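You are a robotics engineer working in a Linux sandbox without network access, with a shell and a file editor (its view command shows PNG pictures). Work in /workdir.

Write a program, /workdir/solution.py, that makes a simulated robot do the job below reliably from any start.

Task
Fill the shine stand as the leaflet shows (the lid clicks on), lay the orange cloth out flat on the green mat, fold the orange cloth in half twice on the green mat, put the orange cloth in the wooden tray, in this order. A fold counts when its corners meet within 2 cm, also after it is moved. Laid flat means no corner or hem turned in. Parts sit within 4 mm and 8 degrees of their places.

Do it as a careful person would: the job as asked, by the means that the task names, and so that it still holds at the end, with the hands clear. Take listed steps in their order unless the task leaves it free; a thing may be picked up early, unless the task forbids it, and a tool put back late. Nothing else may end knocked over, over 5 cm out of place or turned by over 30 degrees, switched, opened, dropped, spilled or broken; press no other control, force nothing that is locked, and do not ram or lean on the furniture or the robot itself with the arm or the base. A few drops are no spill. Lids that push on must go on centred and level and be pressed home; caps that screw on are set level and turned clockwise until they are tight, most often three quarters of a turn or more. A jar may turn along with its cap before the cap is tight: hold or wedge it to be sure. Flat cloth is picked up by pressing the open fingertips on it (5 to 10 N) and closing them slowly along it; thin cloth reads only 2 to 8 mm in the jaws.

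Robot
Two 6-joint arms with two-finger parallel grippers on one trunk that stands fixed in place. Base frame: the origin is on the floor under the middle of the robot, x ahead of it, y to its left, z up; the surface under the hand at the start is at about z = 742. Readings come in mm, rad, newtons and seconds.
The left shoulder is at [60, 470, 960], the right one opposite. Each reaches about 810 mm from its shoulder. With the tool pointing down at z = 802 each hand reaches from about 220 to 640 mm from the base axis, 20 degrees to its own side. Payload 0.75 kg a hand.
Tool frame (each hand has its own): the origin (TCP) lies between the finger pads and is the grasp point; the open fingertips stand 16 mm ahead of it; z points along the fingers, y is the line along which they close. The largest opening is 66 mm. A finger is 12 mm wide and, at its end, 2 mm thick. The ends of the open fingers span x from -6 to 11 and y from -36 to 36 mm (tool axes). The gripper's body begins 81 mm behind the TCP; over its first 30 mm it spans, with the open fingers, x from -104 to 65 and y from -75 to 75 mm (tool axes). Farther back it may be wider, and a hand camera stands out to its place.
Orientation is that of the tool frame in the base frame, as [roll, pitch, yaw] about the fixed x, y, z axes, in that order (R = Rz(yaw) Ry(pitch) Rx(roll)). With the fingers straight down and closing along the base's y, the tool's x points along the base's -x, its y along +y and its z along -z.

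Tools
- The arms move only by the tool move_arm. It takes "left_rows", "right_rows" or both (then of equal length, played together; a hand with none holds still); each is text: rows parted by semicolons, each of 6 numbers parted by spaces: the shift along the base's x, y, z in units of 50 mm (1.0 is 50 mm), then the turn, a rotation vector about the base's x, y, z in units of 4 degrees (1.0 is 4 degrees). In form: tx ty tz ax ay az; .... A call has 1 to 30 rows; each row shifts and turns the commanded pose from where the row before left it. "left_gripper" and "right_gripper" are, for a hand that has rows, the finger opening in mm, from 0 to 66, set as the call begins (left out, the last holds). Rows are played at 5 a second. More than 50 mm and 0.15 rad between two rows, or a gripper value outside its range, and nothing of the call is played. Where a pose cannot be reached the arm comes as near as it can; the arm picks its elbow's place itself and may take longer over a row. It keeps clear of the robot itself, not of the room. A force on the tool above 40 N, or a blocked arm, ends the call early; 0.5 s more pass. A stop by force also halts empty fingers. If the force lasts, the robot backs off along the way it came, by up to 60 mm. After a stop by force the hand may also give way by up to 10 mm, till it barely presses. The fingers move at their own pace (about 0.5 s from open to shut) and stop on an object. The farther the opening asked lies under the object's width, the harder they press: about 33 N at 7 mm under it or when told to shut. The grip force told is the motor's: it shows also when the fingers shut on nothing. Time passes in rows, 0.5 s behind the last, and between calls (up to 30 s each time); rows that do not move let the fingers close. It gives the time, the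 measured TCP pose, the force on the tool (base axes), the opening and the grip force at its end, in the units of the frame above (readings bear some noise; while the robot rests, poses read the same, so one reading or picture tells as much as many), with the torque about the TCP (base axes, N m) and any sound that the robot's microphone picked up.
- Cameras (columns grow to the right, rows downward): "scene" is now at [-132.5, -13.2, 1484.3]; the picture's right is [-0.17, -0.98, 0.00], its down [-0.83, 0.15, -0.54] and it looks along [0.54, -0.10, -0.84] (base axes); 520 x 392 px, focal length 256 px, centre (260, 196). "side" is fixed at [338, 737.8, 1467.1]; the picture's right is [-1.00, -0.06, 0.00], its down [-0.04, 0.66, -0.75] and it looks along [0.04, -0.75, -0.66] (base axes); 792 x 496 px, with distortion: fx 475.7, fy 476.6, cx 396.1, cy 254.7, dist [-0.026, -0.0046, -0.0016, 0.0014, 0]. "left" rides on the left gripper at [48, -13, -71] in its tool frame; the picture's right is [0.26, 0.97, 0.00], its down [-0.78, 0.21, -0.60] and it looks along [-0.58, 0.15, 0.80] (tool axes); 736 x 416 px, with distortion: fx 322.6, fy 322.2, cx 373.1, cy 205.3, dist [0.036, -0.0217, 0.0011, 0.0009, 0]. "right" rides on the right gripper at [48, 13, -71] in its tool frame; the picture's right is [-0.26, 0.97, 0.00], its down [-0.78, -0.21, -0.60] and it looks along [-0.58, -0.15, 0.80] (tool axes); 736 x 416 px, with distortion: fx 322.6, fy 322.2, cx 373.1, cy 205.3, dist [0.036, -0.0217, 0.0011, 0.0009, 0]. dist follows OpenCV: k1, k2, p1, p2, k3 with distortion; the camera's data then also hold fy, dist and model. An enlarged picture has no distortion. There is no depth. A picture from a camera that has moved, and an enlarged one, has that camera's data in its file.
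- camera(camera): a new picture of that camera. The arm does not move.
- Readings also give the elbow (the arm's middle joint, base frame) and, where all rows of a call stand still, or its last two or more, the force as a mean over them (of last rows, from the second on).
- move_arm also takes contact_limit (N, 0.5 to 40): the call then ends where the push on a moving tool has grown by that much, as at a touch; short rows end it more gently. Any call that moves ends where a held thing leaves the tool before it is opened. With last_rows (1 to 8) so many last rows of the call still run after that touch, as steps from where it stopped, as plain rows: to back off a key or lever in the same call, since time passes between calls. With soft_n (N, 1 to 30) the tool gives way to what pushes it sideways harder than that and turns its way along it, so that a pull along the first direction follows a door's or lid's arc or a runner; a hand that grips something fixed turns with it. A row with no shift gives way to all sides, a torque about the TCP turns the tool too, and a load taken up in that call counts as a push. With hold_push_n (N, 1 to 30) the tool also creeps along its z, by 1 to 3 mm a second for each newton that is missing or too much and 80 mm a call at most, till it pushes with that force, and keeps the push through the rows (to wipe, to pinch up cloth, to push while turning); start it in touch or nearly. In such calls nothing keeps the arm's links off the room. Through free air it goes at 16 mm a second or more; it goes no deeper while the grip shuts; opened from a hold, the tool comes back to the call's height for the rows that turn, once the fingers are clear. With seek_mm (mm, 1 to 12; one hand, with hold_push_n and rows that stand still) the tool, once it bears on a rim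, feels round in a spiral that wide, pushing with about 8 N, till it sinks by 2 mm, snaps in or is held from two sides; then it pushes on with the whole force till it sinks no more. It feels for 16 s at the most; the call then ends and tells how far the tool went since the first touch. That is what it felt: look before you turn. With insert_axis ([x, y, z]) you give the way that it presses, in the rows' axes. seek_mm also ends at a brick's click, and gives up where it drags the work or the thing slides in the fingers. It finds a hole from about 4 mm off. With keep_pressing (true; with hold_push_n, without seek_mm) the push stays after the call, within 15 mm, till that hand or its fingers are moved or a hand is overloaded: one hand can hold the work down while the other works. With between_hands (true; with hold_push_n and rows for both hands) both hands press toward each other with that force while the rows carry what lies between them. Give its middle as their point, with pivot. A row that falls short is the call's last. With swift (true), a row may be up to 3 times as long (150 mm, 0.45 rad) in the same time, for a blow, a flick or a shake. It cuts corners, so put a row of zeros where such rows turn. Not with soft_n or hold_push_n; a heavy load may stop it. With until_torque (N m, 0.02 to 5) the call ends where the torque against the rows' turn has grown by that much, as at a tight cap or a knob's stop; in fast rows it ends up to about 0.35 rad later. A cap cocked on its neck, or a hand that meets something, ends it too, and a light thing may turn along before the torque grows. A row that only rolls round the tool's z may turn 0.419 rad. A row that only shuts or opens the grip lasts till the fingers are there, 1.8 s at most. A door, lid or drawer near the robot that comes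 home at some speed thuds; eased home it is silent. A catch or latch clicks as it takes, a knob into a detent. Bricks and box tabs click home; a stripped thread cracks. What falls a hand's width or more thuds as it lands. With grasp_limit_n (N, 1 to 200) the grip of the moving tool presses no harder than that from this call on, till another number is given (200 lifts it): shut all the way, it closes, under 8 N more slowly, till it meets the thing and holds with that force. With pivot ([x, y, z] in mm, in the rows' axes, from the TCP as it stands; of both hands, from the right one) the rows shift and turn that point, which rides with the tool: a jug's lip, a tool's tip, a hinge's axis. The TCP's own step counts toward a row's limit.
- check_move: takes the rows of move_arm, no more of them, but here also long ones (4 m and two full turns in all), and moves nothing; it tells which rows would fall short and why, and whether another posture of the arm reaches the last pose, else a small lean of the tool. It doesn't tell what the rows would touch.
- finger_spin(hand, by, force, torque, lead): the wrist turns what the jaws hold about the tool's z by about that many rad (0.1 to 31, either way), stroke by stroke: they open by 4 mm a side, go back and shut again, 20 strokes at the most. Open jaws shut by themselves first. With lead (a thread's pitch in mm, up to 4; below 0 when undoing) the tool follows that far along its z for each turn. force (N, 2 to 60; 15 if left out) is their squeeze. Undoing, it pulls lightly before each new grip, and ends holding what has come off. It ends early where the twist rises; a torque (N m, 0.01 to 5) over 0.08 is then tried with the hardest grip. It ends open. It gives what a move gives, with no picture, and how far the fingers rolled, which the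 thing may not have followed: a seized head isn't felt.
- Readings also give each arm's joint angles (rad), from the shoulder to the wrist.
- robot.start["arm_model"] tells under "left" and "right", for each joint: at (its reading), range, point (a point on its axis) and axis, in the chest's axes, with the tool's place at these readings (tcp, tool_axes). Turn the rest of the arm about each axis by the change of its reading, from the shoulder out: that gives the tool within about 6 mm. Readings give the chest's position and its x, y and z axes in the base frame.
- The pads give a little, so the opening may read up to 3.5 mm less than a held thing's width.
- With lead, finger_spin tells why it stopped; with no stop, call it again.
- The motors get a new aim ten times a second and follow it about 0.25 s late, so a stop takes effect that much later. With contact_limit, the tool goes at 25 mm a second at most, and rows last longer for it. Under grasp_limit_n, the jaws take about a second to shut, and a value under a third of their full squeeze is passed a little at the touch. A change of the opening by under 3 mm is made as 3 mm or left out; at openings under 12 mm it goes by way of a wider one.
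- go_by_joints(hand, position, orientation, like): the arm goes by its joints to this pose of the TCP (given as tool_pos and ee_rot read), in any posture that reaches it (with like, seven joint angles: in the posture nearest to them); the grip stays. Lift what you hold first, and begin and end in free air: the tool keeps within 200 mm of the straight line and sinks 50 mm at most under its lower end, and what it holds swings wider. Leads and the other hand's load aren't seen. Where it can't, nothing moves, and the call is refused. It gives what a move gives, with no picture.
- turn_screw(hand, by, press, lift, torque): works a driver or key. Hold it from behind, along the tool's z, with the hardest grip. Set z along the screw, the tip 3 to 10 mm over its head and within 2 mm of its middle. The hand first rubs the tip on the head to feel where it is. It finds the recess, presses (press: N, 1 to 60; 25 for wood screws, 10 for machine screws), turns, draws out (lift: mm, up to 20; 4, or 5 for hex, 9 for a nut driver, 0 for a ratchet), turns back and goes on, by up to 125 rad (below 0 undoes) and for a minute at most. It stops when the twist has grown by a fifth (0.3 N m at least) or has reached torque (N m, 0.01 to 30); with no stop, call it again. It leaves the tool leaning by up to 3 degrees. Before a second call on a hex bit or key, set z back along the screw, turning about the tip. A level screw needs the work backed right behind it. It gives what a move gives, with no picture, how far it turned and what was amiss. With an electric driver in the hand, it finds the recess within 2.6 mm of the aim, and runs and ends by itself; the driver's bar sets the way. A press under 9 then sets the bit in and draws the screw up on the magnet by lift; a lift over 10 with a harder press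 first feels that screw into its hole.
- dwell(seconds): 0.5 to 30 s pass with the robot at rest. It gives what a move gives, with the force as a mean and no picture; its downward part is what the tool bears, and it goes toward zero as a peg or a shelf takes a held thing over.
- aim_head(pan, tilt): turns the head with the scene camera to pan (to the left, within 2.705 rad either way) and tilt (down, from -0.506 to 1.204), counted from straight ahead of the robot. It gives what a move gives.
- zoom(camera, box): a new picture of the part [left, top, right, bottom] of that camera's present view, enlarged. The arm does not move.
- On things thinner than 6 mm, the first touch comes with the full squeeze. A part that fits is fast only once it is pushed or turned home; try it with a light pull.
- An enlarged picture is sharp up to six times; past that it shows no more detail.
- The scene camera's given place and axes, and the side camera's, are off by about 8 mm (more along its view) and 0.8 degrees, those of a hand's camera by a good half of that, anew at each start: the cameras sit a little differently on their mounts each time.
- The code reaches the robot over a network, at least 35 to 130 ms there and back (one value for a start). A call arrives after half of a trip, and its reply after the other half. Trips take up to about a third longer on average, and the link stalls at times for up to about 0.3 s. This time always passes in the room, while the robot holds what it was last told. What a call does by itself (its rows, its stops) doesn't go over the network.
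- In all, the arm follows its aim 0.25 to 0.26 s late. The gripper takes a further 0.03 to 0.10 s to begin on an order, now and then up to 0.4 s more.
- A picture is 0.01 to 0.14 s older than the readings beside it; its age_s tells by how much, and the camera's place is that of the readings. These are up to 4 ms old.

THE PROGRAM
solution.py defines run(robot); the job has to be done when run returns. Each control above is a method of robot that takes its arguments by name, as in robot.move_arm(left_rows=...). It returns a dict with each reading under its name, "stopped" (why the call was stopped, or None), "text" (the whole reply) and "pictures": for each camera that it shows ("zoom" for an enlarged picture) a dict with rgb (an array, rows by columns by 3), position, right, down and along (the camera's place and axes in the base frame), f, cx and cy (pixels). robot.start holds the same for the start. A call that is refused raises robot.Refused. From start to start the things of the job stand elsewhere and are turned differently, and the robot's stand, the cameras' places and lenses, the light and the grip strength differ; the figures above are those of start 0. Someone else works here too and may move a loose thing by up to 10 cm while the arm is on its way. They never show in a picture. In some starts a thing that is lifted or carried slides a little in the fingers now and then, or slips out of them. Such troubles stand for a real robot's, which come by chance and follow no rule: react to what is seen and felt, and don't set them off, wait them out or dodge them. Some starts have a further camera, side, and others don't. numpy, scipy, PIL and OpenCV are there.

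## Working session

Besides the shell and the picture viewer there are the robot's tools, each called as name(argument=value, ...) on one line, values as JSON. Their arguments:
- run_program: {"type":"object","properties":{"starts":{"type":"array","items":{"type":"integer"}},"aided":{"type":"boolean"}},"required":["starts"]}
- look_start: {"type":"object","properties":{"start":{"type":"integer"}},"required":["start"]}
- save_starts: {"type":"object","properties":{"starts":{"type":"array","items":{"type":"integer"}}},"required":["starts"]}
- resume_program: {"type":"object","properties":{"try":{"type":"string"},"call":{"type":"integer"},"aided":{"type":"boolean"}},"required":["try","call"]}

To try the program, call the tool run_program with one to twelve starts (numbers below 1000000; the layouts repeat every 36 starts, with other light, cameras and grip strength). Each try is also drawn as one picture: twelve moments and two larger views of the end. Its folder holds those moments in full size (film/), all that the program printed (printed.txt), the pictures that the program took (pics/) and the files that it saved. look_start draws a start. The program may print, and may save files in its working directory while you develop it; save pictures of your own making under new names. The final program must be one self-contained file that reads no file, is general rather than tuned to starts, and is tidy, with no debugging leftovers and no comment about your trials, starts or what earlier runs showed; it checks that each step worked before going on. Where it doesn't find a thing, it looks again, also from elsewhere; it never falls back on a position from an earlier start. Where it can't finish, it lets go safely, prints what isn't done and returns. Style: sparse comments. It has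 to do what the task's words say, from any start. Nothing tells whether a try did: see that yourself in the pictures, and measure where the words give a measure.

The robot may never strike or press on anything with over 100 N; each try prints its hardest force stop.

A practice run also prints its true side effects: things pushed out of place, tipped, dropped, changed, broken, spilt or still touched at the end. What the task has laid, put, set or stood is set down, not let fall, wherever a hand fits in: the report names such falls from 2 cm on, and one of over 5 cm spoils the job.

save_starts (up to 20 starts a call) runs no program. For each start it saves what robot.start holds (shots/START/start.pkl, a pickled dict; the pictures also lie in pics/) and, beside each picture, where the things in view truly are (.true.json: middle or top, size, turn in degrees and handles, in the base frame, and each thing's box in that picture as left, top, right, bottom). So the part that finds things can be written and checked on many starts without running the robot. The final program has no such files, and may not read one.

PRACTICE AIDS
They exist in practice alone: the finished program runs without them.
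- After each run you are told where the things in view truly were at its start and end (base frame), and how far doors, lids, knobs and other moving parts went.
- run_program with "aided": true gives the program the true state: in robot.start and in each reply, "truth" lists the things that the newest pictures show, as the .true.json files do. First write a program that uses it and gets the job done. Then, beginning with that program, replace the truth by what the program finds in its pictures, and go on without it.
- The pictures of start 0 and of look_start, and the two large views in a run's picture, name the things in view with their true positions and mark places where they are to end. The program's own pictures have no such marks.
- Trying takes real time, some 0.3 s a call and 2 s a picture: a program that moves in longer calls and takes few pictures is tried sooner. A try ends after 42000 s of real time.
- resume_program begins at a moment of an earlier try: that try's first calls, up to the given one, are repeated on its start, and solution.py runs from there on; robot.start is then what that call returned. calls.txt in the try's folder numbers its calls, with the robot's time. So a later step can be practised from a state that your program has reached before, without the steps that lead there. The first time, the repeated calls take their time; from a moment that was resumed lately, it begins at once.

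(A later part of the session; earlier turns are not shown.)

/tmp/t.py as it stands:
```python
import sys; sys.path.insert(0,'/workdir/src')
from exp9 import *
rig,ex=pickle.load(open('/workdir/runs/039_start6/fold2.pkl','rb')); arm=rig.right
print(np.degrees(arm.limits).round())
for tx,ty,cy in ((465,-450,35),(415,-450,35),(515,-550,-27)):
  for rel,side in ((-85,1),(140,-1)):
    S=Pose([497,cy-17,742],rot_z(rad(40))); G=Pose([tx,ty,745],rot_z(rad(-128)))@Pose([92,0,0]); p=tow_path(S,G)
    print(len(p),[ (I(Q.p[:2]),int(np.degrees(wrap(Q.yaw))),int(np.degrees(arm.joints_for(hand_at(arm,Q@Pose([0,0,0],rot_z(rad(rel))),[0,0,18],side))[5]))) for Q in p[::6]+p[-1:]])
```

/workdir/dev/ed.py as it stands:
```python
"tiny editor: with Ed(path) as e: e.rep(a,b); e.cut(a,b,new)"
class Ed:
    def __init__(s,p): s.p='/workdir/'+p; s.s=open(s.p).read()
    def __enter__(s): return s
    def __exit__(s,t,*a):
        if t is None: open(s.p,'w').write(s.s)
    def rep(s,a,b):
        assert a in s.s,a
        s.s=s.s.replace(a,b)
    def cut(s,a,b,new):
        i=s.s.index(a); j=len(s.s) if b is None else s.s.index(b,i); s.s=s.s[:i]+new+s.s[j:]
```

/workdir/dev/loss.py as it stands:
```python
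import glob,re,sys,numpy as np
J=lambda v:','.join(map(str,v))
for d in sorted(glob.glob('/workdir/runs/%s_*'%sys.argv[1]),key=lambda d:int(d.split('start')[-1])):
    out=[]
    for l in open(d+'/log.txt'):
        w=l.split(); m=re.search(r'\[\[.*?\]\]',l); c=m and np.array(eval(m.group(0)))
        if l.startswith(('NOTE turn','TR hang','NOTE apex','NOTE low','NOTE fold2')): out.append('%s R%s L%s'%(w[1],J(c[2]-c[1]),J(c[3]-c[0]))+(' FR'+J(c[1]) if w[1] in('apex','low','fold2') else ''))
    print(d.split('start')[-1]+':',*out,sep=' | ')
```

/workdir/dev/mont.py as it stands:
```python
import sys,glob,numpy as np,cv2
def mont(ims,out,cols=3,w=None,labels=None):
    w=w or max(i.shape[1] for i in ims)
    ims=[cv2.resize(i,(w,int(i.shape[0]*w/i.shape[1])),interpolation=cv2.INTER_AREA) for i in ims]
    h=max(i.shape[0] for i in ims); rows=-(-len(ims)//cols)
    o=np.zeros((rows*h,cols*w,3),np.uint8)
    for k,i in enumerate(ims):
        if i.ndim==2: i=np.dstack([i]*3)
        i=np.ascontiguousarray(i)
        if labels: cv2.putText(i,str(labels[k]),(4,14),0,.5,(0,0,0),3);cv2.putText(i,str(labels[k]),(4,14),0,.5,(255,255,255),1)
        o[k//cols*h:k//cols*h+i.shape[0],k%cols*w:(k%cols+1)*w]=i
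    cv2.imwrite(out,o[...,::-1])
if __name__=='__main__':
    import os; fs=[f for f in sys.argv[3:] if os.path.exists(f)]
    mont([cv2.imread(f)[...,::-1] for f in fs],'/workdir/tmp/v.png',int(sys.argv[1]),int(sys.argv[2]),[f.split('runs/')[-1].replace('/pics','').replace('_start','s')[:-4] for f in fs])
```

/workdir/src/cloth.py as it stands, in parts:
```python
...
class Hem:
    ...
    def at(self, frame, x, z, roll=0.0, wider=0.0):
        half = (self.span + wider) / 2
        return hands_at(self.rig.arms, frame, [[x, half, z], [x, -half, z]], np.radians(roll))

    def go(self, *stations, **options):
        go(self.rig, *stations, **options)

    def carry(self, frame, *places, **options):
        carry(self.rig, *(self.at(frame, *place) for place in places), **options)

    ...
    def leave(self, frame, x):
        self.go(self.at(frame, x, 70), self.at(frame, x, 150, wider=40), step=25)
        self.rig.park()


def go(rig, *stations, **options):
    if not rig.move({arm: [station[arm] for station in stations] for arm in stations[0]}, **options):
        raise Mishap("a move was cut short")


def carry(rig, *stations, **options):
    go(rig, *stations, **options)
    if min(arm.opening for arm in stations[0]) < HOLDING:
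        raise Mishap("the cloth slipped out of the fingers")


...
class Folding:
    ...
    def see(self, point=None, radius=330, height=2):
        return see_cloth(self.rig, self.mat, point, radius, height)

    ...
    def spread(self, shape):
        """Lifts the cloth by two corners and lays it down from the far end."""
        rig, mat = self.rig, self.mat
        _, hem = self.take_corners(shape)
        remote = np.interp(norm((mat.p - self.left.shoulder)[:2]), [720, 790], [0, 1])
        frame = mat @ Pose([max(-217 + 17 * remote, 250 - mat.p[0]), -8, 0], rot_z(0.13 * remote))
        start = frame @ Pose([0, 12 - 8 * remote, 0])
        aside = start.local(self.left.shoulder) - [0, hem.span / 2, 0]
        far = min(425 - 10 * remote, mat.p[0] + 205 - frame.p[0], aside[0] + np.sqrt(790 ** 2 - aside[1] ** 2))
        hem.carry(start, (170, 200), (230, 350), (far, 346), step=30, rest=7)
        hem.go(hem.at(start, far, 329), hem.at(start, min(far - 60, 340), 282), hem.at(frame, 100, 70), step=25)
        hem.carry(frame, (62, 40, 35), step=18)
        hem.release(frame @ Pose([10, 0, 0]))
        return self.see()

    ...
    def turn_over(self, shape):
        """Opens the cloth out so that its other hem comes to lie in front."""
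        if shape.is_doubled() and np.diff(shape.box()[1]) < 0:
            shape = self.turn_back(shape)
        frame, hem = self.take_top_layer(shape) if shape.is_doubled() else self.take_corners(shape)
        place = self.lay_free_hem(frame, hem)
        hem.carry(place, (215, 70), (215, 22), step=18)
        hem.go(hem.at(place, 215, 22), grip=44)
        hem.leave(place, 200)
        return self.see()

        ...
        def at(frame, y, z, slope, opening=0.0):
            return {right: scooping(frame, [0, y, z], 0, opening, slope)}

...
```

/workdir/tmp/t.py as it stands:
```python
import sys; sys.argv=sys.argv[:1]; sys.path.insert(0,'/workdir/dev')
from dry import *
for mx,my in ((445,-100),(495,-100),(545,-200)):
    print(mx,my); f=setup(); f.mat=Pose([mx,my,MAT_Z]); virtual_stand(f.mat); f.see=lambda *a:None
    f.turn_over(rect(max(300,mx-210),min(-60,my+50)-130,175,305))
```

```bash
cd /workdir && PYTHONPATH=dev python3 - <<'EOF'
from ed import Ed
with Ed('src/cloth.py') as e:
    e.cut("        hem.carry(place, (215, 70)","        return self.see()",'''        hem.carry(place, (130, 90), (92, 22), step=18)
        hem.go(hem.at(place, 92, 22), grip=44)
        hem.leave(place, 92)
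''')
EOF
cd tmp; python3 t.py
```

```text
445 -100
line  216  stand 18  solid 2 at [476,159,861] tool [-86,-24,-81] tip [452,70,764]
line  217  stand 18  solid 2 at [476,159,861] tool [-86,-24,-81] tip [452,70,764]
495 -100
545 -200
```

run_program(starts=[0,1,3,7,8,11,12,13,16,17], aided=true)

```text
start 0: the program ran to its end; ended at 259 s after 163 calls; force stops 0; side effects: none; picture: runs/073_start0/film.png
truly, at the start (base frame, mm): small wax tin middle [300.0, 303.0, 754.0], turned -103.0 degrees; white lotion bottle middle [324.0, 372.0, 775.0], turned -62.0 degrees; red shine brush middle [318.0, 179.0, 755.0], turned 57.0 degrees; dauber middle [405.0, 330.0, 797.0], turned -90.0 degrees; blue tin lid middle [480.0, 353.0, 745.0], turned -23.0 degrees; orange cloth middle [514.0, -100.0, 753.0], its own corners [[633.0, -42.0, 745.0], [636.0, -200.0, 743.0], [414.0, -211.0, 743.0], [396.0, 55.0, 743.0]], 52% lying open; green mat top [495.0, -100.0, 742.0], turned -90.0 degrees; wooden tray top [465.0, -450.0, 745.0], turned -90.0 degrees; steel shank middle [355.0, 450.0, 762.0], turned 0.0 degrees
truly, at the end (base frame, mm): small wax tin middle [300.0, 303.0, 754.0], turned -103.0 degrees; white lotion bottle middle [324.0, 372.0, 775.0], turned -62.0 degrees; red shine brush middle [318.0, 179.0, 755.0], turned 57.0 degrees; dauber middle [405.0, 330.0, 797.0], turned -90.0 degrees; blue tin lid middle [480.0, 353.0, 745.0], turned -23.0 degrees; orange cloth middle [466.0, -443.0, 749.0], its own corners [[379.0, -366.0, 748.0], [385.0, -364.0, 748.0], [382.0, -370.0, 746.0], [385.0, -377.0, 751.0]], 26% lying open; green mat top [495.0, -100.0, 742.0], turned -90.0 degrees; wooden tray top [465.0, -450.0, 745.0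], turned -90.0 degrees; steel shank middle [355.0, 450.0, 762.0], turned 0.0 degrees; pale heel lift middle [355.0, 541.0, 763.0], turned -90.0 degrees; cork filler middle [460.0, 450.0, 762.0], turned 0.0 degrees; dark heel lift middle [355.0, 636.0, 763.0], turned -90.0 degrees; dark heel lift middle [460.0, 541.0, 763.0], turned -90.0 degrees; wooden tray middle [465.0, -450.0, 753.0], turned -90.0 degrees; pale heel lift middle [460.0, 636.0, 763.0], turned -90.0 degrees; steel toe plate middle [566.0, 538.0, 761.0], turned -90.0 degrees

start 1: the program ran to its end; ended at 250 s after 158 calls; force stops 0; side effects: none; picture: runs/073_start1/film.png
truly, at the start (base frame, mm): small wax tin middle [241.0, 160.0, 754.0], turned 138.0 degrees; white lotion bottle middle [260.0, 334.0, 775.0], turned 57.0 degrees; red shine brush middle [347.0, 161.0, 756.0], turned 128.0 degrees; dauber middle [355.0, 330.0, 797.0], turned -90.0 degrees; blue tin lid middle [252.0, 263.0, 745.0], turned 96.0 degrees; orange cloth middle [457.0, -59.0, 753.0], its own corners [[545.0, 43.0, 744.0], [607.0, -102.0, 743.0], [417.0, -199.0, 743.0], [280.0, 29.0, 743.0]], 52% lying open; green mat top [445.0, -100.0, 742.0], turned -90.0 degrees; wooden tray top [415.0, -450.0, 745.0], turned -90.0 degrees; cork filler middle [410.0, 450.0, 762.0], turned 0.0 degrees; steel shank middle [305.0, 450.0, 762.0], turned 0.0 degrees; dark heel lift middle [410.0, 541.0, 763.0], turned -90.0 degrees; steel toe plate middle [516.0, 538.0, 761.0], turned -90.0 degrees; pale heel lift middle [305.0, 541.0, 763.0], turned -90.0 degrees; pale heel lift middle [410.0, 636.0, 763.0], turned -90.0 degrees; ribbed top piece middle [515.0, 636.0, 763.0], turned -90.0 degrees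; dark heel lift middle [305.0, 636.0, 763.0], turned -90.0 degrees
truly, at the end (base frame, mm): small wax tin middle [241.0, 160.0, 754.0], turned 138.0 degrees; white lotion bottle middle [260.0, 334.0, 775.0], turned 57.0 degrees; red shine brush middle [347.0, 161.0, 756.0], turned 128.0 degrees; dauber middle [355.0, 330.0, 797.0], turned -90.0 degrees; blue tin lid middle [252.0, 263.0, 745.0], turned 96.0 degrees; orange cloth middle [413.0, -445.0, 749.0], its own corners [[324.0, -370.0, 748.0], [328.0, -369.0, 747.0], [328.0, -374.0, 746.0], [335.0, -382.0, 751.0]], 28% lying open; green mat top [445.0, -100.0, 742.0], turned -90.0 degrees; wooden tray top [415.0, -450.0, 745.0], turned -90.0 degrees; steel shank middle [305.0, 450.0, 762.0], turned 0.0 degrees; pale heel lift middle [305.0, 541.0, 763.0], turned -90.0 degrees; cork filler middle [410.0, 450.0, 762.0], turned 0.0 degrees; dark heel lift middle [410.0, 541.0, 763.0], turned -90.0 degrees; wooden tray middle [415.0, -450.0, 753.0], turned -90.0 degrees; dark heel lift middle [305.0, 636.0, 763.0], turned -90.0 degrees; pale heel lift middle [410.0, 636.0, 763.0], turned -90.0 degrees; steel toe plate middle [516.0, 538.0, 761.0], turned -90.0 degrees

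start 3: the program ran to its end; ended at 258 s after 159 calls; force stops 0; side effects: none; picture: runs/073_start3/film.png
truly, at the start (base frame, mm): small wax tin middle [305.0, 183.0, 754.0], turned 148.0 degrees; white lotion bottle middle [502.0, 366.0, 775.0], turned 154.0 degrees; red shine brush middle [406.0, 233.0, 755.0], turned -81.0 degrees; dauber middle [405.0, 330.0, 797.0], turned -90.0 degrees; blue tin lid middle [332.0, 305.0, 745.0], turned -2.0 degrees; orange cloth middle [461.0, -102.0, 753.0], its own corners [[550.0, -2.0, 744.0], [613.0, -147.0, 743.0], [410.0, -242.0, 743.0], [287.0, -8.0, 743.0]], 52% lying open; green mat top [495.0, -100.0, 742.0], turned -90.0 degrees; wooden tray top [465.0, -450.0, 745.0], turned -90.0 degrees; steel shank middle [355.0, 450.0, 762.0], turned 0.0 degrees; cork filler middle [460.0, 450.0, 762.0], turned 0.0 degrees; pale heel lift middle [355.0, 541.0, 763.0], turned -90.0 degrees; dark heel lift middle [460.0, 541.0, 763.0], turned -90.0 degrees
truly, at the end (base frame, mm): small wax tin middle [305.0, 183.0, 754.0], turned 148.0 degrees; white lotion bottle middle [502.0, 366.0, 775.0], turned 154.0 degrees; red shine brush middle [406.0, 233.0, 755.0], turned -81.0 degrees; dauber middle [405.0, 330.0, 797.0], turned -90.0 degrees; blue tin lid middle [332.0, 305.0, 745.0], turned -2.0 degrees; orange cloth middle [462.0, -445.0, 749.0], its own corners [[378.0, -365.0, 748.0], [380.0, -368.0, 747.0], [376.0, -372.0, 746.0], [389.0, -376.0, 751.0]], 27% lying open; green mat top [495.0, -100.0, 742.0], turned -90.0 degrees; wooden tray top [465.0, -450.0, 745.0], turned -90.0 degrees; steel shank middle [355.0, 450.0, 762.0], turned 0.0 degrees; pale heel lift middle [355.0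, 541.0, 763.0], turned -90.0 degrees; dark heel lift middle [355.0, 636.0, 763.0], turned -90.0 degrees; cork filler middle [460.0, 450.0, 762.0], turned 0.0 degrees; dark heel lift middle [460.0, 541.0, 763.0], turned -90.0 degrees; wooden tray middle [465.0, -450.0, 753.0], turned -90.0 degrees; pale heel lift middle [460.0, 636.0, 763.0], turned -90.0 degrees; steel toe plate middle [566.0, 538.0, 761.0], turned -90.0 degrees

start 7: the program ran to its end; ended at 257 s after 163 calls; force stops 0; side effects: none; picture: runs/073_start7/film.png
truly, at the start (base frame, mm): small wax tin middle [250.0, 124.0, 754.0], turned -81.0 degrees; white lotion bottle middle [274.0, 306.0, 775.0], turned 52.0 degrees; red shine brush middle [348.0, 125.0, 755.0], turned 99.0 degrees; dauber middle [355.0, 280.0, 797.0], turned -90.0 degrees; blue tin lid middle [246.0, 223.0, 745.0], turned 100.0 degrees; orange cloth middle [448.0, -109.0, 753.0], its own corners [[516.0, 4.0, 744.0], [603.0, -128.0, 743.0], [424.0, -259.0, 743.0], [261.0, -54.0, 743.0]], 51% lying open; green mat top [445.0, -150.0, 742.0], turned -90.0 degrees; wooden tray top [415.0, -500.0, 745.0], turned -90.0 degrees; cork filler middle [410.0, 400.0, 762.0], turned 0.0 degrees; steel shank middle [305.0, 400.0, 762.0], turned 0.0 degrees; dark heel lift middle [410.0, 491.0, 763.0], turned -90.0 degrees; pale heel lift middle [305.0, 491.0, 763.0], turned -90.0 degrees; steel toe plate middle [516.0, 488.0, 761.0], turned -90.0 degrees; pale heel lift middle [410.0, 586.0, 763.0], turned -90.0 degrees; dark heel lift middle [305.0, 586.0, 763.0], turned -90.0 degrees
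truly, at the end (base frame, mm): small wax tin middle [250.0, 124.0, 754.0], turned -81.0 degrees; white lotion bottle middle [274.0, 306.0, 775.0], turned 52.0 degrees; red shine brush middle [348.0, 125.0, 755.0], turned 99.0 degrees; dauber middle [355.0, 280.0, 797.0], turned -90.0 degrees; blue tin lid middle [246.0, 223.0, 745.0], turned 100.0 degrees; orange cloth middle [409.0, -487.0, 749.0], its own corners [[321.0, -413.0, 749.0], [330.0, -405.0, 750.0], [329.0, -408.0, 746.0], [336.0, -423.0, 754.0]], 27% lying open; green mat top [445.0, -150.0, 742.0], turned -90.0 degrees; wooden tray top [415.0, -500.0, 745.0], turned -90.0 degrees; pale heel lift middle [305.0, 491.0, 763.0], turned -90.0 degrees; steel shank middle [305.0, 400.0, 762.0], turned 0.0 degrees; dark heel lift middle [410.0, 491.0, 763.0], turned -90.0 degrees; dark heel lift middle [305.0, 586.0, 763.0], turned -90.0 degrees; cork filler middle [410.0, 400.0, 762.0], turned 0.0 degrees; pale heel lift middle [410.0, 586.0, 763.0], turned -90.0 degrees; wooden tray middle [415.0, -500.0, 753.0], turned -90.0 degrees; steel toe plate middle [516.0, 488.0, 761.0], turned -90.0 degrees

start 8: the program ran to its end; ended at 255 s after 156 calls; force stops 0; side effects: none; picture: runs/073_start8/film.png
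truly, at the start (base frame, mm): small wax tin middle [295.0, 96.0, 754.0], turned 152.0 degrees; white lotion bottle middle [288.0, 283.0, 775.0], turned -95.0 degrees; red shine brush middle [386.0, 135.0, 755.0], turned 112.0 degrees; dauber middle [405.0, 230.0, 797.0], turned -90.0 degrees; blue tin lid middle [295.0, 210.0, 745.0], turned -87.0 degrees; orange cloth middle [543.0, -167.0, 753.0], its own corners [[643.0, -81.0, 744.0], [688.0, -232.0, 743.0], [471.0, -297.0, 743.0], [381.0, -54.0, 743.0]], 52% lying open; green mat top [495.0, -200.0, 742.0], turned -90.0 degrees; wooden tray top [465.0, -550.0, 745.0], turned -90.0 degrees; steel shank middle [355.0, 350.0, 762.0], turned 0.0 degrees; cork filler middle [460.0, 350.0, 762.0], turned 0.0 degrees; pale heel lift middle [355.0, 441.0, 763.0], turned -90.0 degrees
truly, at the end (base frame, mm): small wax tin middle [295.0, 96.0, 754.0], turned 152.0 degrees; white lotion bottle middle [288.0, 283.0, 775.0], turned -95.0 degrees; red shine brush middle [386.0, 135.0, 755.0], turned 112.0 degrees; dauber middle [405.0, 230.0, 797.0], turned -90.0 degrees; blue tin lid middle [295.0, 210.0, 745.0], turned -87.0 degrees; orange cloth middle [460.0, -541.0, 750.0], its own corners [[369.0, -462.0, 751.0], [377.0, -470.0, 748.0], [373.0, -480.0, 746.0], [379.0, -471.0, 756.0]], 26% lying open; green mat top [495.0, -200.0, 742.0], turned -90.0 degrees; wooden tray top [465.0, -550.0, 745.0], turned -90.0 degrees; pale heel lift middle [355.0, 441.0, 763.0], turned -90.0 degrees; dark heel lift middle [355.0, 536.0, 763.0], turned -90.0 degrees; steel shank middle [355.0, 350.0, 762.0], turned 0.0 degrees; dark heel lift middle [460.0, 441.0, 763.0], turned -90.0 degrees; pale heel lift middle [460.0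, 536.0, 763.0], turned -90.0 degrees; cork filler middle [460.0, 350.0, 762.0], turned 0.0 degrees; wooden tray middle [465.0, -550.0, 753.0], turned -90.0 degrees; steel toe plate middle [566.0, 438.0, 761.0], turned -90.0 degrees

start 11: the program ran to its end; ended at 379 s after 236 calls; force stops 0; side effects: none; picture: runs/073_start11/film.png
truly, at the start (base frame, mm): small wax tin middle [325.0, 147.0, 754.0], turned -152.0 degrees; white lotion bottle middle [306.0, 364.0, 775.0], turned -131.0 degrees; red shine brush middle [414.0, 207.0, 755.0], turned -83.0 degrees; dauber middle [405.0, 330.0, 797.0], turned -90.0 degrees; blue tin lid middle [334.0, 255.0, 745.0], turned 135.0 degrees; orange cloth middle [540.0, -94.0, 752.0], its own corners [[645.0, -12.0, 744.0], [682.0, -166.0, 743.0], [461.0, -225.0, 743.0], [384.0, 28.0, 743.0]], 53% lying open; green mat top [495.0, -100.0, 742.0], turned -90.0 degrees; wooden tray top [465.0, -450.0, 745.0], turned -90.0 degrees; steel shank middle [355.0, 450.0, 762.0], turned 0.0 degrees; cork filler middle [460.0, 450.0, 762.0], turned 0.0 degrees; pale heel lift middle [355.0, 541.0, 763.0], turned -90.0 degrees; dark heel lift middle [460.0, 541.0, 763.0], turned -90.0 degrees
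truly, at the end (base frame, mm): small wax tin middle [325.0, 147.0, 754.0], turned -152.0 degrees; white lotion bottle middle [306.0, 364.0, 775.0], turned -131.0 degrees; red shine brush middle [414.0, 207.0, 755.0], turned -83.0 degrees; dauber middle [405.0, 330.0, 797.0], turned -90.0 degrees; blue tin lid middle [334.0, 255.0, 745.0], turned 135.0 degrees; orange cloth middle [467.0, -442.0, 750.0], its own corners [[380.0, -371.0, 746.0], [397.0, -360.0, 746.0], [391.0, -361.0, 748.0], [394.0, -359.0, 749.0]], 26% lying open; green mat top [495.0, -100.0, 742.0], turned -90.0 degrees; wooden tray top [465.0, -450.0, 745.0], turned -90.0 degrees; steel shank middle [355.0, 450.0, 762.0], turned 0.0 degrees; pale heel lift middle [355.0, 541.0, 763.0], turned -90.0 degrees; cork filler middle [460.0, 450.0, 762.0], turned 0.0 degrees; dark heel lift middle [355.0, 636.0, 763.0], turned -90.0 degrees; dark heel lift middle [460.0, 541.0, 763.0], turned -90.0 degrees; wooden tray middle [465.0, -450.0, 753.0], turned -90.0 degrees; pale heel lift middle [460.0, 636.0, 763.0], turned -90.0 degrees; steel toe plate middle [566.0, 538.0, 761.0], turned -90.0 degrees
Laying the cloth out again: forced

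start 12: the program ran to its end; ended at 280 s after 176 calls; force stops 0; side effects: none; picture: runs/073_start12/film.png
truly, at the start (base frame, mm): small wax tin middle [349.0, 92.0, 754.0], turned -71.0 degrees; white lotion bottle middle [372.0, 274.0, 775.0], turned 178.0 degrees; red shine brush middle [445.0, 120.0, 755.0], turned -109.0 degrees; dauber middle [455.0, 230.0, 797.0], turned -90.0 degrees; blue tin lid middle [451.0, 293.0, 745.0], turned 69.0 degrees; orange cloth middle [505.0, -187.0, 753.0], its own corners [[593.0, -87.0, 744.0], [657.0, -232.0, 743.0], [455.0, -328.0, 743.0], [330.0, -96.0, 743.0]], 52% lying open; green mat top [545.0, -200.0, 742.0], turned -90.0 degrees; wooden tray top [515.0, -550.0, 745.0], turned -90.0 degrees; wooden tray middle [515.0, -550.0, 753.0], turned -90.0 degrees; steel shank middle [405.0, 350.0, 762.0], turned 0.0 degrees
truly, at the end (base frame, mm): small wax tin middle [349.0, 92.0, 754.0], turned -71.0 degrees; white lotion bottle middle [372.0, 274.0, 775.0], turned 178.0 degrees; red shine brush middle [445.0, 120.0, 755.0], turned -109.0 degrees; dauber middle [455.0, 230.0, 797.0], turned -90.0 degrees; blue tin lid middle [451.0, 293.0, 745.0], turned 69.0 degrees; orange cloth middle [495.0, -532.0, 754.0], its own corners [[415.0, -607.0, 746.0], [403.0, -587.0, 748.0], [403.0, -549.0, 748.0], [423.0, -613.0, 746.0]], 25% lying open; green mat top [545.0, -200.0, 742.0], turned -90.0 degrees; wooden tray top [515.0, -550.0, 745.0], turned -90.0 degrees; pale heel lift middle [405.0, 441.0, 763.0], turned -90.0 degrees; dark heel lift middle [405.0, 536.0, 763.0], turned -90.0 degrees; steel shank middle [405.0, 350.0, 762.0], turned 0.0 degrees; dark heel lift middle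 [510.0, 441.0, 763.0], turned -90.0 degrees; pale heel lift middle [510.0, 536.0, 763.0], turned -90.0 degrees; cork filler middle [510.0, 350.0, 762.0], turned 0.0 degrees; wooden tray middle [515.0, -550.0, 753.0], turned -90.0 degrees; steel toe plate middle [616.0, 438.0, 761.0], turned -90.0 degrees

start 13: the program ran to its end; ended at 254 s after 158 calls; force stops 0; side effects: none; picture: runs/073_start13/film.png
truly, at the start (base frame, mm): small wax tin middle [331.0, 129.0, 754.0], turned -23.0 degrees; white lotion bottle middle [351.0, 288.0, 775.0], turned -96.0 degrees; red shine brush middle [439.0, 118.0, 755.0], turned 20.0 degrees; dauber middle [455.0, 280.0, 797.0], turned -90.0 degrees; blue tin lid middle [340.0, 217.0, 745.0], turned -145.0 degrees; orange cloth middle [578.0, -201.0, 753.0], its own corners [[678.0, -114.0, 744.0], [723.0, -265.0, 743.0], [512.0, -332.0, 743.0], [418.0, -89.0, 743.0]], 52% lying open; green mat top [545.0, -150.0, 742.0], turned -90.0 degrees; wooden tray top [515.0, -500.0, 745.0], turned -90.0 degrees; steel shank middle [405.0, 400.0, 762.0], turned 0.0 degrees; cork filler middle [510.0, 400.0, 762.0], turned 0.0 degrees; pale heel lift middle [405.0, 491.0, 763.0], turned -90.0 degrees
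truly, at the end (base frame, mm): small wax tin middle [331.0, 129.0, 754.0], turned -23.0 degrees; white lotion bottle middle [351.0, 288.0, 775.0], turned -96.0 degrees; red shine brush middle [439.0, 118.0, 755.0], turned 20.0 degrees; dauber middle [455.0, 280.0, 797.0], turned -90.0 degrees; blue tin lid middle [340.0, 217.0, 745.0], turned -145.0 degrees; orange cloth middle [510.0, -493.0, 751.0], its own corners [[434.0, -410.0, 749.0], [436.0, -406.0, 747.0], [434.0, -417.0, 746.0], [440.0, -419.0, 751.0]], 26% lying open; green mat top [545.0, -150.0, 742.0], turned -90.0 degrees; wooden tray top [515.0, -500.0, 745.0], turned -90.0 degrees; pale heel lift middle [405.0, 491.0, 763.0], turned -90.0 degrees; steel shank middle [405.0, 400.0, 762.0], turned 0.0 degrees; dark heel lift middle [405.0, 586.0, 763.0], turned -90.0 degrees; dark heel lift middle [510.0, 491.0, 763.0], turned -90.0 degrees; cork filler middle [510.0, 400.0, 762.0], turned 0.0 degrees; pale heel lift middle [510.0, 586.0, 763.0], turned -90.0 degrees; wooden tray middle [515.0, -500.0, 753.0], turned -90.0 degrees; steel toe plate middle [616.0, 488.0, 761.0], turned -90.0 degrees

start 16: the program ran to its end; ended at 273 s after 174 calls; force stops 0; side effects: none; picture: runs/073_start16/film.png
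truly, at the start (base frame, mm): small wax tin middle [370.0, 123.0, 754.0], turned -35.0 degrees; white lotion bottle middle [333.0, 210.0, 775.0], turned 98.0 degrees; red shine brush middle [458.0, 164.0, 755.0], turned -83.0 degrees; dauber middle [455.0, 280.0, 797.0], turned -90.0 degrees; blue tin lid middle [340.0, 331.0, 745.0], turned -174.0 degrees; orange cloth middle [585.0, -178.0, 753.0], its own corners [[694.0, -101.0, 744.0], [722.0, -257.0, 743.0], [508.0, -303.0, 743.0], [433.0, -51.0, 743.0]], 52% lying open; green mat top [545.0, -150.0, 742.0], turned -90.0 degrees; wooden tray top [515.0, -500.0, 745.0], turned -90.0 degrees; steel shank middle [405.0, 400.0, 762.0], turned 0.0 degrees; cork filler middle [510.0, 400.0, 762.0], turned 0.0 degrees
truly, at the end (base frame, mm): small wax tin middle [370.0, 123.0, 754.0], turned -35.0 degrees; white lotion bottle middle [333.0, 210.0, 775.0], turned 98.0 degrees; red shine brush middle [458.0, 164.0, 755.0], turned -83.0 degrees; dauber middle [455.0, 280.0, 797.0], turned -90.0 degrees; blue tin lid middle [340.0, 331.0, 745.0], turned -174.0 degrees; orange cloth middle [513.0, -493.0, 749.0], its own corners [[429.0, -414.0, 749.0], [427.0, -415.0, 747.0], [426.0, -422.0, 746.0], [442.0, -425.0, 751.0]], 27% lying open; green mat top [545.0, -150.0, 742.0], turned -90.0 degrees; wooden tray top [515.0, -500.0, 745.0], turned -90.0 degrees; pale heel lift middle [405.0, 491.0, 763.0], turned -90.0 degrees; steel shank middle [405.0, 400.0, 762.0], turned 0.0 degrees; dark heel lift middle [405.0, 586.0, 763.0], turned -90.0 degrees; dark heel lift middle [510.0, 491.0, 763.0], turned -90.0 degrees; cork filler middle [510.0, 400.0, 762.0], turned 0.0 degrees; pale heel lift middle [510.0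, 586.0, 763.0], turned -90.0 degrees; wooden tray middle [515.0, -500.0, 753.0], turned -90.0 degrees; steel toe plate middle [616.0, 488.0, 761.0], turned -90.0 degrees

start 17: the program ran to its end; ended at 410 s after 246 calls; force stops 0; side effects: none; picture: runs/073_start17/film.png
truly, at the start (base frame, mm): small wax tin middle [301.0, 134.0, 756.0], turned 109.0 degrees; white lotion bottle middle [296.0, 389.0, 775.0], turned -10.0 degrees; red shine brush middle [397.0, 216.0, 755.0], turned 93.0 degrees; dauber middle [405.0, 330.0, 797.0], turned -90.0 degrees; blue tin lid middle [315.0, 254.0, 745.0], turned 102.0 degrees; orange cloth middle [494.0, -130.0, 753.0], its own corners [[604.0, -54.0, 744.0], [631.0, -209.0, 743.0], [413.0, -253.0, 743.0], [347.0, 1.0, 743.0]], 52% lying open; green mat top [495.0, -100.0, 742.0], turned -90.0 degrees; wooden tray top [465.0, -450.0, 745.0], turned -90.0 degrees; steel shank middle [355.0, 450.0, 762.0], turned 0.0 degrees; cork filler middle [460.0, 450.0, 762.0], turned 0.0 degrees; wooden tray middle [465.0, -450.0, 753.0], turned -90.0 degrees; pale heel lift middle [355.0, 541.0, 763.0], turned -90.0 degrees; dark heel lift middle [460.0, 541.0, 763.0], turned -90.0 degrees
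truly, at the end (base frame, mm): small wax tin middle [301.0, 134.0, 756.0], turned 109.0 degrees; white lotion bottle middle [296.0, 389.0, 775.0], turned -10.0 degrees; red shine brush middle [397.0, 216.0, 755.0], turned 93.0 degrees; dauber middle [405.0, 330.0, 797.0], turned -90.0 degrees; blue tin lid middle [315.0, 254.0, 745.0], turned 102.0 degrees; orange cloth middle [461.0, -434.0, 750.0], its own corners [[375.0, -361.0, 748.0], [374.0, -368.0, 746.0], [378.0, -353.0, 747.0], [385.0, -359.0, 749.0]], 27% lying open; green mat top [495.0, -100.0, 742.0], turned -90.0 degrees; wooden tray top [465.0, -450.0, 745.0], turned -90.0 degrees; steel shank middle [355.0, 450.0, 762.0], turned 0.0 degrees; pale heel lift middle [355.0, 541.0, 763.0], turned -90.0 degrees; cork filler middle [460.0, 450.0, 762.0], turned 0.0 degrees; dark heel lift middle [355.0, 636.0, 763.0], turned -90.0 degrees; dark heel lift middle [460.0, 541.0, 763.0], turned -90.0 degrees; wooden tray middle [465.0, -450.0, 753.0], turned -90.0 degrees; pale heel lift middle [460.0, 636.0, 763.0], turned -90.0 degrees; steel toe plate middle [566.0, 538.0, 761.0], turned -90.0 degrees
Laying the cloth out again: forced
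```

```bash
cd /workdir && python3 dev/rep.py 073 | cut -c1-420; python3 dev/loss.py 073
```

```text
0:  z2 e205  0.98  z2 e208  0.99  F1 14 (-6,-9,0|-5,-13,0)  turn 9,-6  up 6,-2 S146[-4,-7,0]  held [21,18] 8,5 2.3  drift [14,-3,0] 5  F2 13 (-4,-3|-2,2|6,-2|7,4)  jaw 3.1  END 13 dy 5,6,1  !DONE
1:  z1 e179  0.99  z1 e185  0.99  F1 13 (-3,-9,0|-4,-11,-1)  turn 10,-2  up 8,10 S144[-5,-1,0]  held [25,19] 7,18 2.5  drift [12,-1,0] -13  F2 18 (-2,-4|-1,2|7,0|6,11)  jaw 2.9  END 17 dy 3,5,0  !DONE
3:  z2 e201  0.99  z2 e204  0.99  F1 12 (-3,-9,0|-2,-11,0)  turn 10,-2  up 6,8 S144[-4,-1,0]  held [24,24] 6,14 2.4  drift [12,-2,0] -13  F2 17 (-3,-1|-1,1|10,-2|5,13)  jaw 7.2  END 16 dy 1,7,-1  !DONE
7:  z4 e176  0.98  z4 e176  0.99  F1 14 (0,-11,1|4,-12,1)  turn 11,-1  up 9,13 S140[-8,5,0]  held [25,20] 7,20 2.3  drift [8,0,0] -16  F2 20 (-3,-4|-4,2|3,1|3,15)  jaw 3.2  END 19 dy 8,12,-2  !DONE
8:  z6 e212  0.99  z1 e222  1.0  F1 12 (-2,-7,0|-5,-10,0)  turn 6,-3  up 5,-1 S135[-14,6,0]  held [19,15] 8,5 2.4  drift [8,-1,0] -4  F2 16 (-3,-9|0,-1|12,-5|3,2)  jaw 3.1  END 19 dy -3,0,-2  !DONE
11:  z2 e202  0.99  z2 e206  1.0  F1 14 (-5,-10,0|0,-14,0)  !SAY turn forced  turn_over 72,-28  z7 e205  1.0  z7 e210  1.0  F1 18 (5,16,-4|-8,8,-1)  turn -15,7  up -9,8 S135[-7,0,0]  held [25,27] -14,11 2.4  drift [5,0,0] 6  F2 16 (8,-8|-1,5|-4,-1|-5,1)  jaw 7.7  END 20 dy 4,1,1  !DONE
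12:  z2 e206  0.98  z2 e213  0.99  F1 13 (-4,-9,0|-5,-11,0)  turn 10,-7  up 10,-11 S135[-3,1,0]  held [39,6] 11,-9 2.4  held [43,17] 11,-7 2.4  drift [14,-3,0] -15  F2 16 (1,-9|-2,-4|9,-15|10,-9)  jaw 3.0  END 67 dy 18,64,3  !DONE
13:  z2 e202  0.99  z2 e210  1.0  F1 12 (-5,-7,0|-6,-9,-1)  turn 8,-3  up 7,0 S132[-7,9,0]  held [15,16] 4,8 2.3  drift [9,-2,0] 3  F2 13 (0,-4|0,-1|12,-5|5,6)  jaw 3.0  END 14 dy 5,6,-2  !DONE
16:  z2 e203  0.99  z1 e209  1.0  F1 12 (-3,-8,-1|-4,-11,-1)  turn 7,-3  up 6,9 S141[-6,4,0]  held [23,18] 7,23 1.8  held [22,26] 6,30 2.1  drift [15,-2,0] 2  F2 25 (-4,0|-1,0|7,0|2,24)  jaw 3.4  END 18 dy 2,3,-1  !DONE
17:  z2 e200  0.99  z2 e205  1.0  F1 12 (-5,-6,0|-3,-11,0)  turn 7,-3  !SAY fold_again forced  turn_over 103,-16  z7 e206  1.0  z7 e209  1.0  F1 18 (13,12,0|-2,6,0)  turn -12,15  up -6,12 S149[5,-13,0]  held [33,18] -4,10 2.6  drift [15,-1,0] 6  F2 23 (0,-6|16,-10|-3,-6|-4,2)  jaw 2.9  END 16 dy 7,4,0  !DONE
0: | turn R13,-4,0 L9,-6,0 | hang R2,5,-7 L8,6,-1 | apex R8,-5,-1 L9,6,-1 FR0,2,4 | low R9,-2,0 L7,4,-3 FR13,-1,4 | fold2 R8,-4,0 L11,7,3 FR-2,2,1
1: | turn R11,-5,-1 L10,-2,0 | hang R-2,6,-7 L9,17,-1 | apex R9,-2,-1 L7,18,0 FR0,1,3 | low R8,-2,-1 L6,17,-8 FR12,1,3 | fold2 R8,-2,0 L8,15,4 FR-1,2,1
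3: | turn R12,-2,0 L10,-2,0 | hang R2,4,-4 L9,14,1 | apex R11,-4,-1 L8,14,8 FR0,-1,4 | low R11,-3,0 L5,18,3 FR11,-1,4 | fold2 R11,-3,0 L8,14,4 FR-1,1,1
7: | turn R14,3,1 L11,-1,1 | hang R0,11,-7 L8,19,-1 | apex R7,-2,-4 L8,20,-1 FR-1,2,5 | low R7,0,-3 L7,18,-9 FR7,1,4 | fold2 R7,-1,-1 L6,19,4 FR-4,2,2
8: | turn R9,-6,0 L6,-3,0 | hang R3,3,-5 L9,3,-2 | apex R13,-5,0 L8,3,-1 FR0,-1,3 | low R12,-4,0 L7,5,-2 FR8,-2,4 | fold2 R12,-4,0 L6,11,5 FR0,-1,2
11: | turn_over R120,-29,1 L72,-28,3 | turn R-9,-6,-1 L-15,7,-4 | hang R-27,-10,13 L-18,13,1 | apex R-4,-6,4 L-17,14,1 FR3,6,3 | low R-3,-7,4 L-17,11,-6 FR7,7,3 | fold2 R-3,-6,2 L-13,9,3 FR-1,5,1
12: | turn R12,-7,0 L10,-7,0 | hang R5,-5,-7 L10,-9,7 | apex R11,-11,5 L10,-9,6 FR1,-7,3 | low R11,-10,5 L10,-7,5 FR15,-6,3 | fold2 R11,-11,1 L9,0,-1 FR-2,-4,3
13: | turn R10,-5,-1 L8,-3,0 | hang R2,0,-3 L6,6,-1 | apex R12,-5,1 L5,6,-2 FR0,-1,1 | low R12,-4,1 L6,7,-3 FR9,-3,1 | fold2 R12,-4,0 L5,10,3 FR0,-1,1
16: | turn R10,-5,0 L7,-3,0 | hang R1,8,-6 L3,29,-3 | apex R8,-1,-1 L4,31,-3 FR0,0,2 | low R7,1,-1 L3,27,-15 FR16,-2,2 | fold2 R8,0,0 L6,24,3 FR-1,0,1
17: | turn R12,-2,0 L7,-3,0 | turn_over R120,-13,2 L103,-16,2 | turn R-6,-3,0 L-12,15,0 | hang R-15,4,-1 L-6,9,-5 | apex R-18,6,1 L-5,10,-5 FR15,-9,11 | low R-18,4,1 L-5,7,-8 FR30,-7,11 | fold2 R-19,4,-2 L-4,8,0 FR16,-10,3
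```

```bash
cd /workdir && sed -n '/RESULT f2/,$p' runs/073_start12/log.txt | cut -c1-200; cd runs/073_start12; python3 ../../dev/mont.py 4 400 v_fold2.png v_face.png v_h1.png v_h3.png v_s1.png v_h2.png v_tray.png; ls pics | tail -8
```

```text
RESULT f2 xy 16 3d 16 [[1,-9,5],[-2,-4,3],[9,-15,4],[10,-9,4]]
state fold2 at call 133
tray 1.0 [ -30.1 -349.7   -2. ]
still 1183 4
NOTE face FL,FR,NR,NL [[-165,180,5],[-160,182,3],[-173,172,4],[-167,171,4]] seen 
RESULT face xy 16 3d 16
state face at call 146
tray 1.0 [ -30.1 -349.7   -2. ]
still 967 3
TR s0 [[-86,153,5],[-80,155,3],[-94,147,4],[-88,145,4]] tip [1,0,12] lag [1,-1,1] F [-6,-3,6] [0.0, 26.2]
TEXT close 159 gap 6 body 171 stand 49
TR s1 [[-85,153,5],[-80,156,3],[-94,147,4],[-88,145,4]] tip [0,28,13] lag [0,1,0] F [-6,-3,4] [0.0, 26.4]
TEXT close 162 gap 6 body 171 stand 49
TR s2 [[-86,153,5],[-80,155,3],[-94,147,4],[-88,144,4]] tip [1,29,13] lag [1,2,0] F [-5,-2,3] [0.0, 3.0]
TEXT close 165 gap 8 body 177 stand 63
tray 0.58 [ -44.4 -336.5   -2. ]
TR tow xy 68 3d 69 [[-36,138,28],[-11,143,21],[26,126,33],[-42,133,27]]
NOTE tray FL,FR,NR,NL [[-130,-407,4],[-142,-387,6],[-142,-349,6],[-122,-413,4]] seen 
RESULT stow xy 67 3d 67 [[-130,-407,4],[-142,-387,6],[-142,-349,6],[-122,-413,4]]
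in tray -20 [176,157]
DONE
195_zoom.json
195_zoom.png
199_zoom.json
199_zoom.png
202_zoom.json
202_zoom.png
207_zoom.json
207_zoom.png
```

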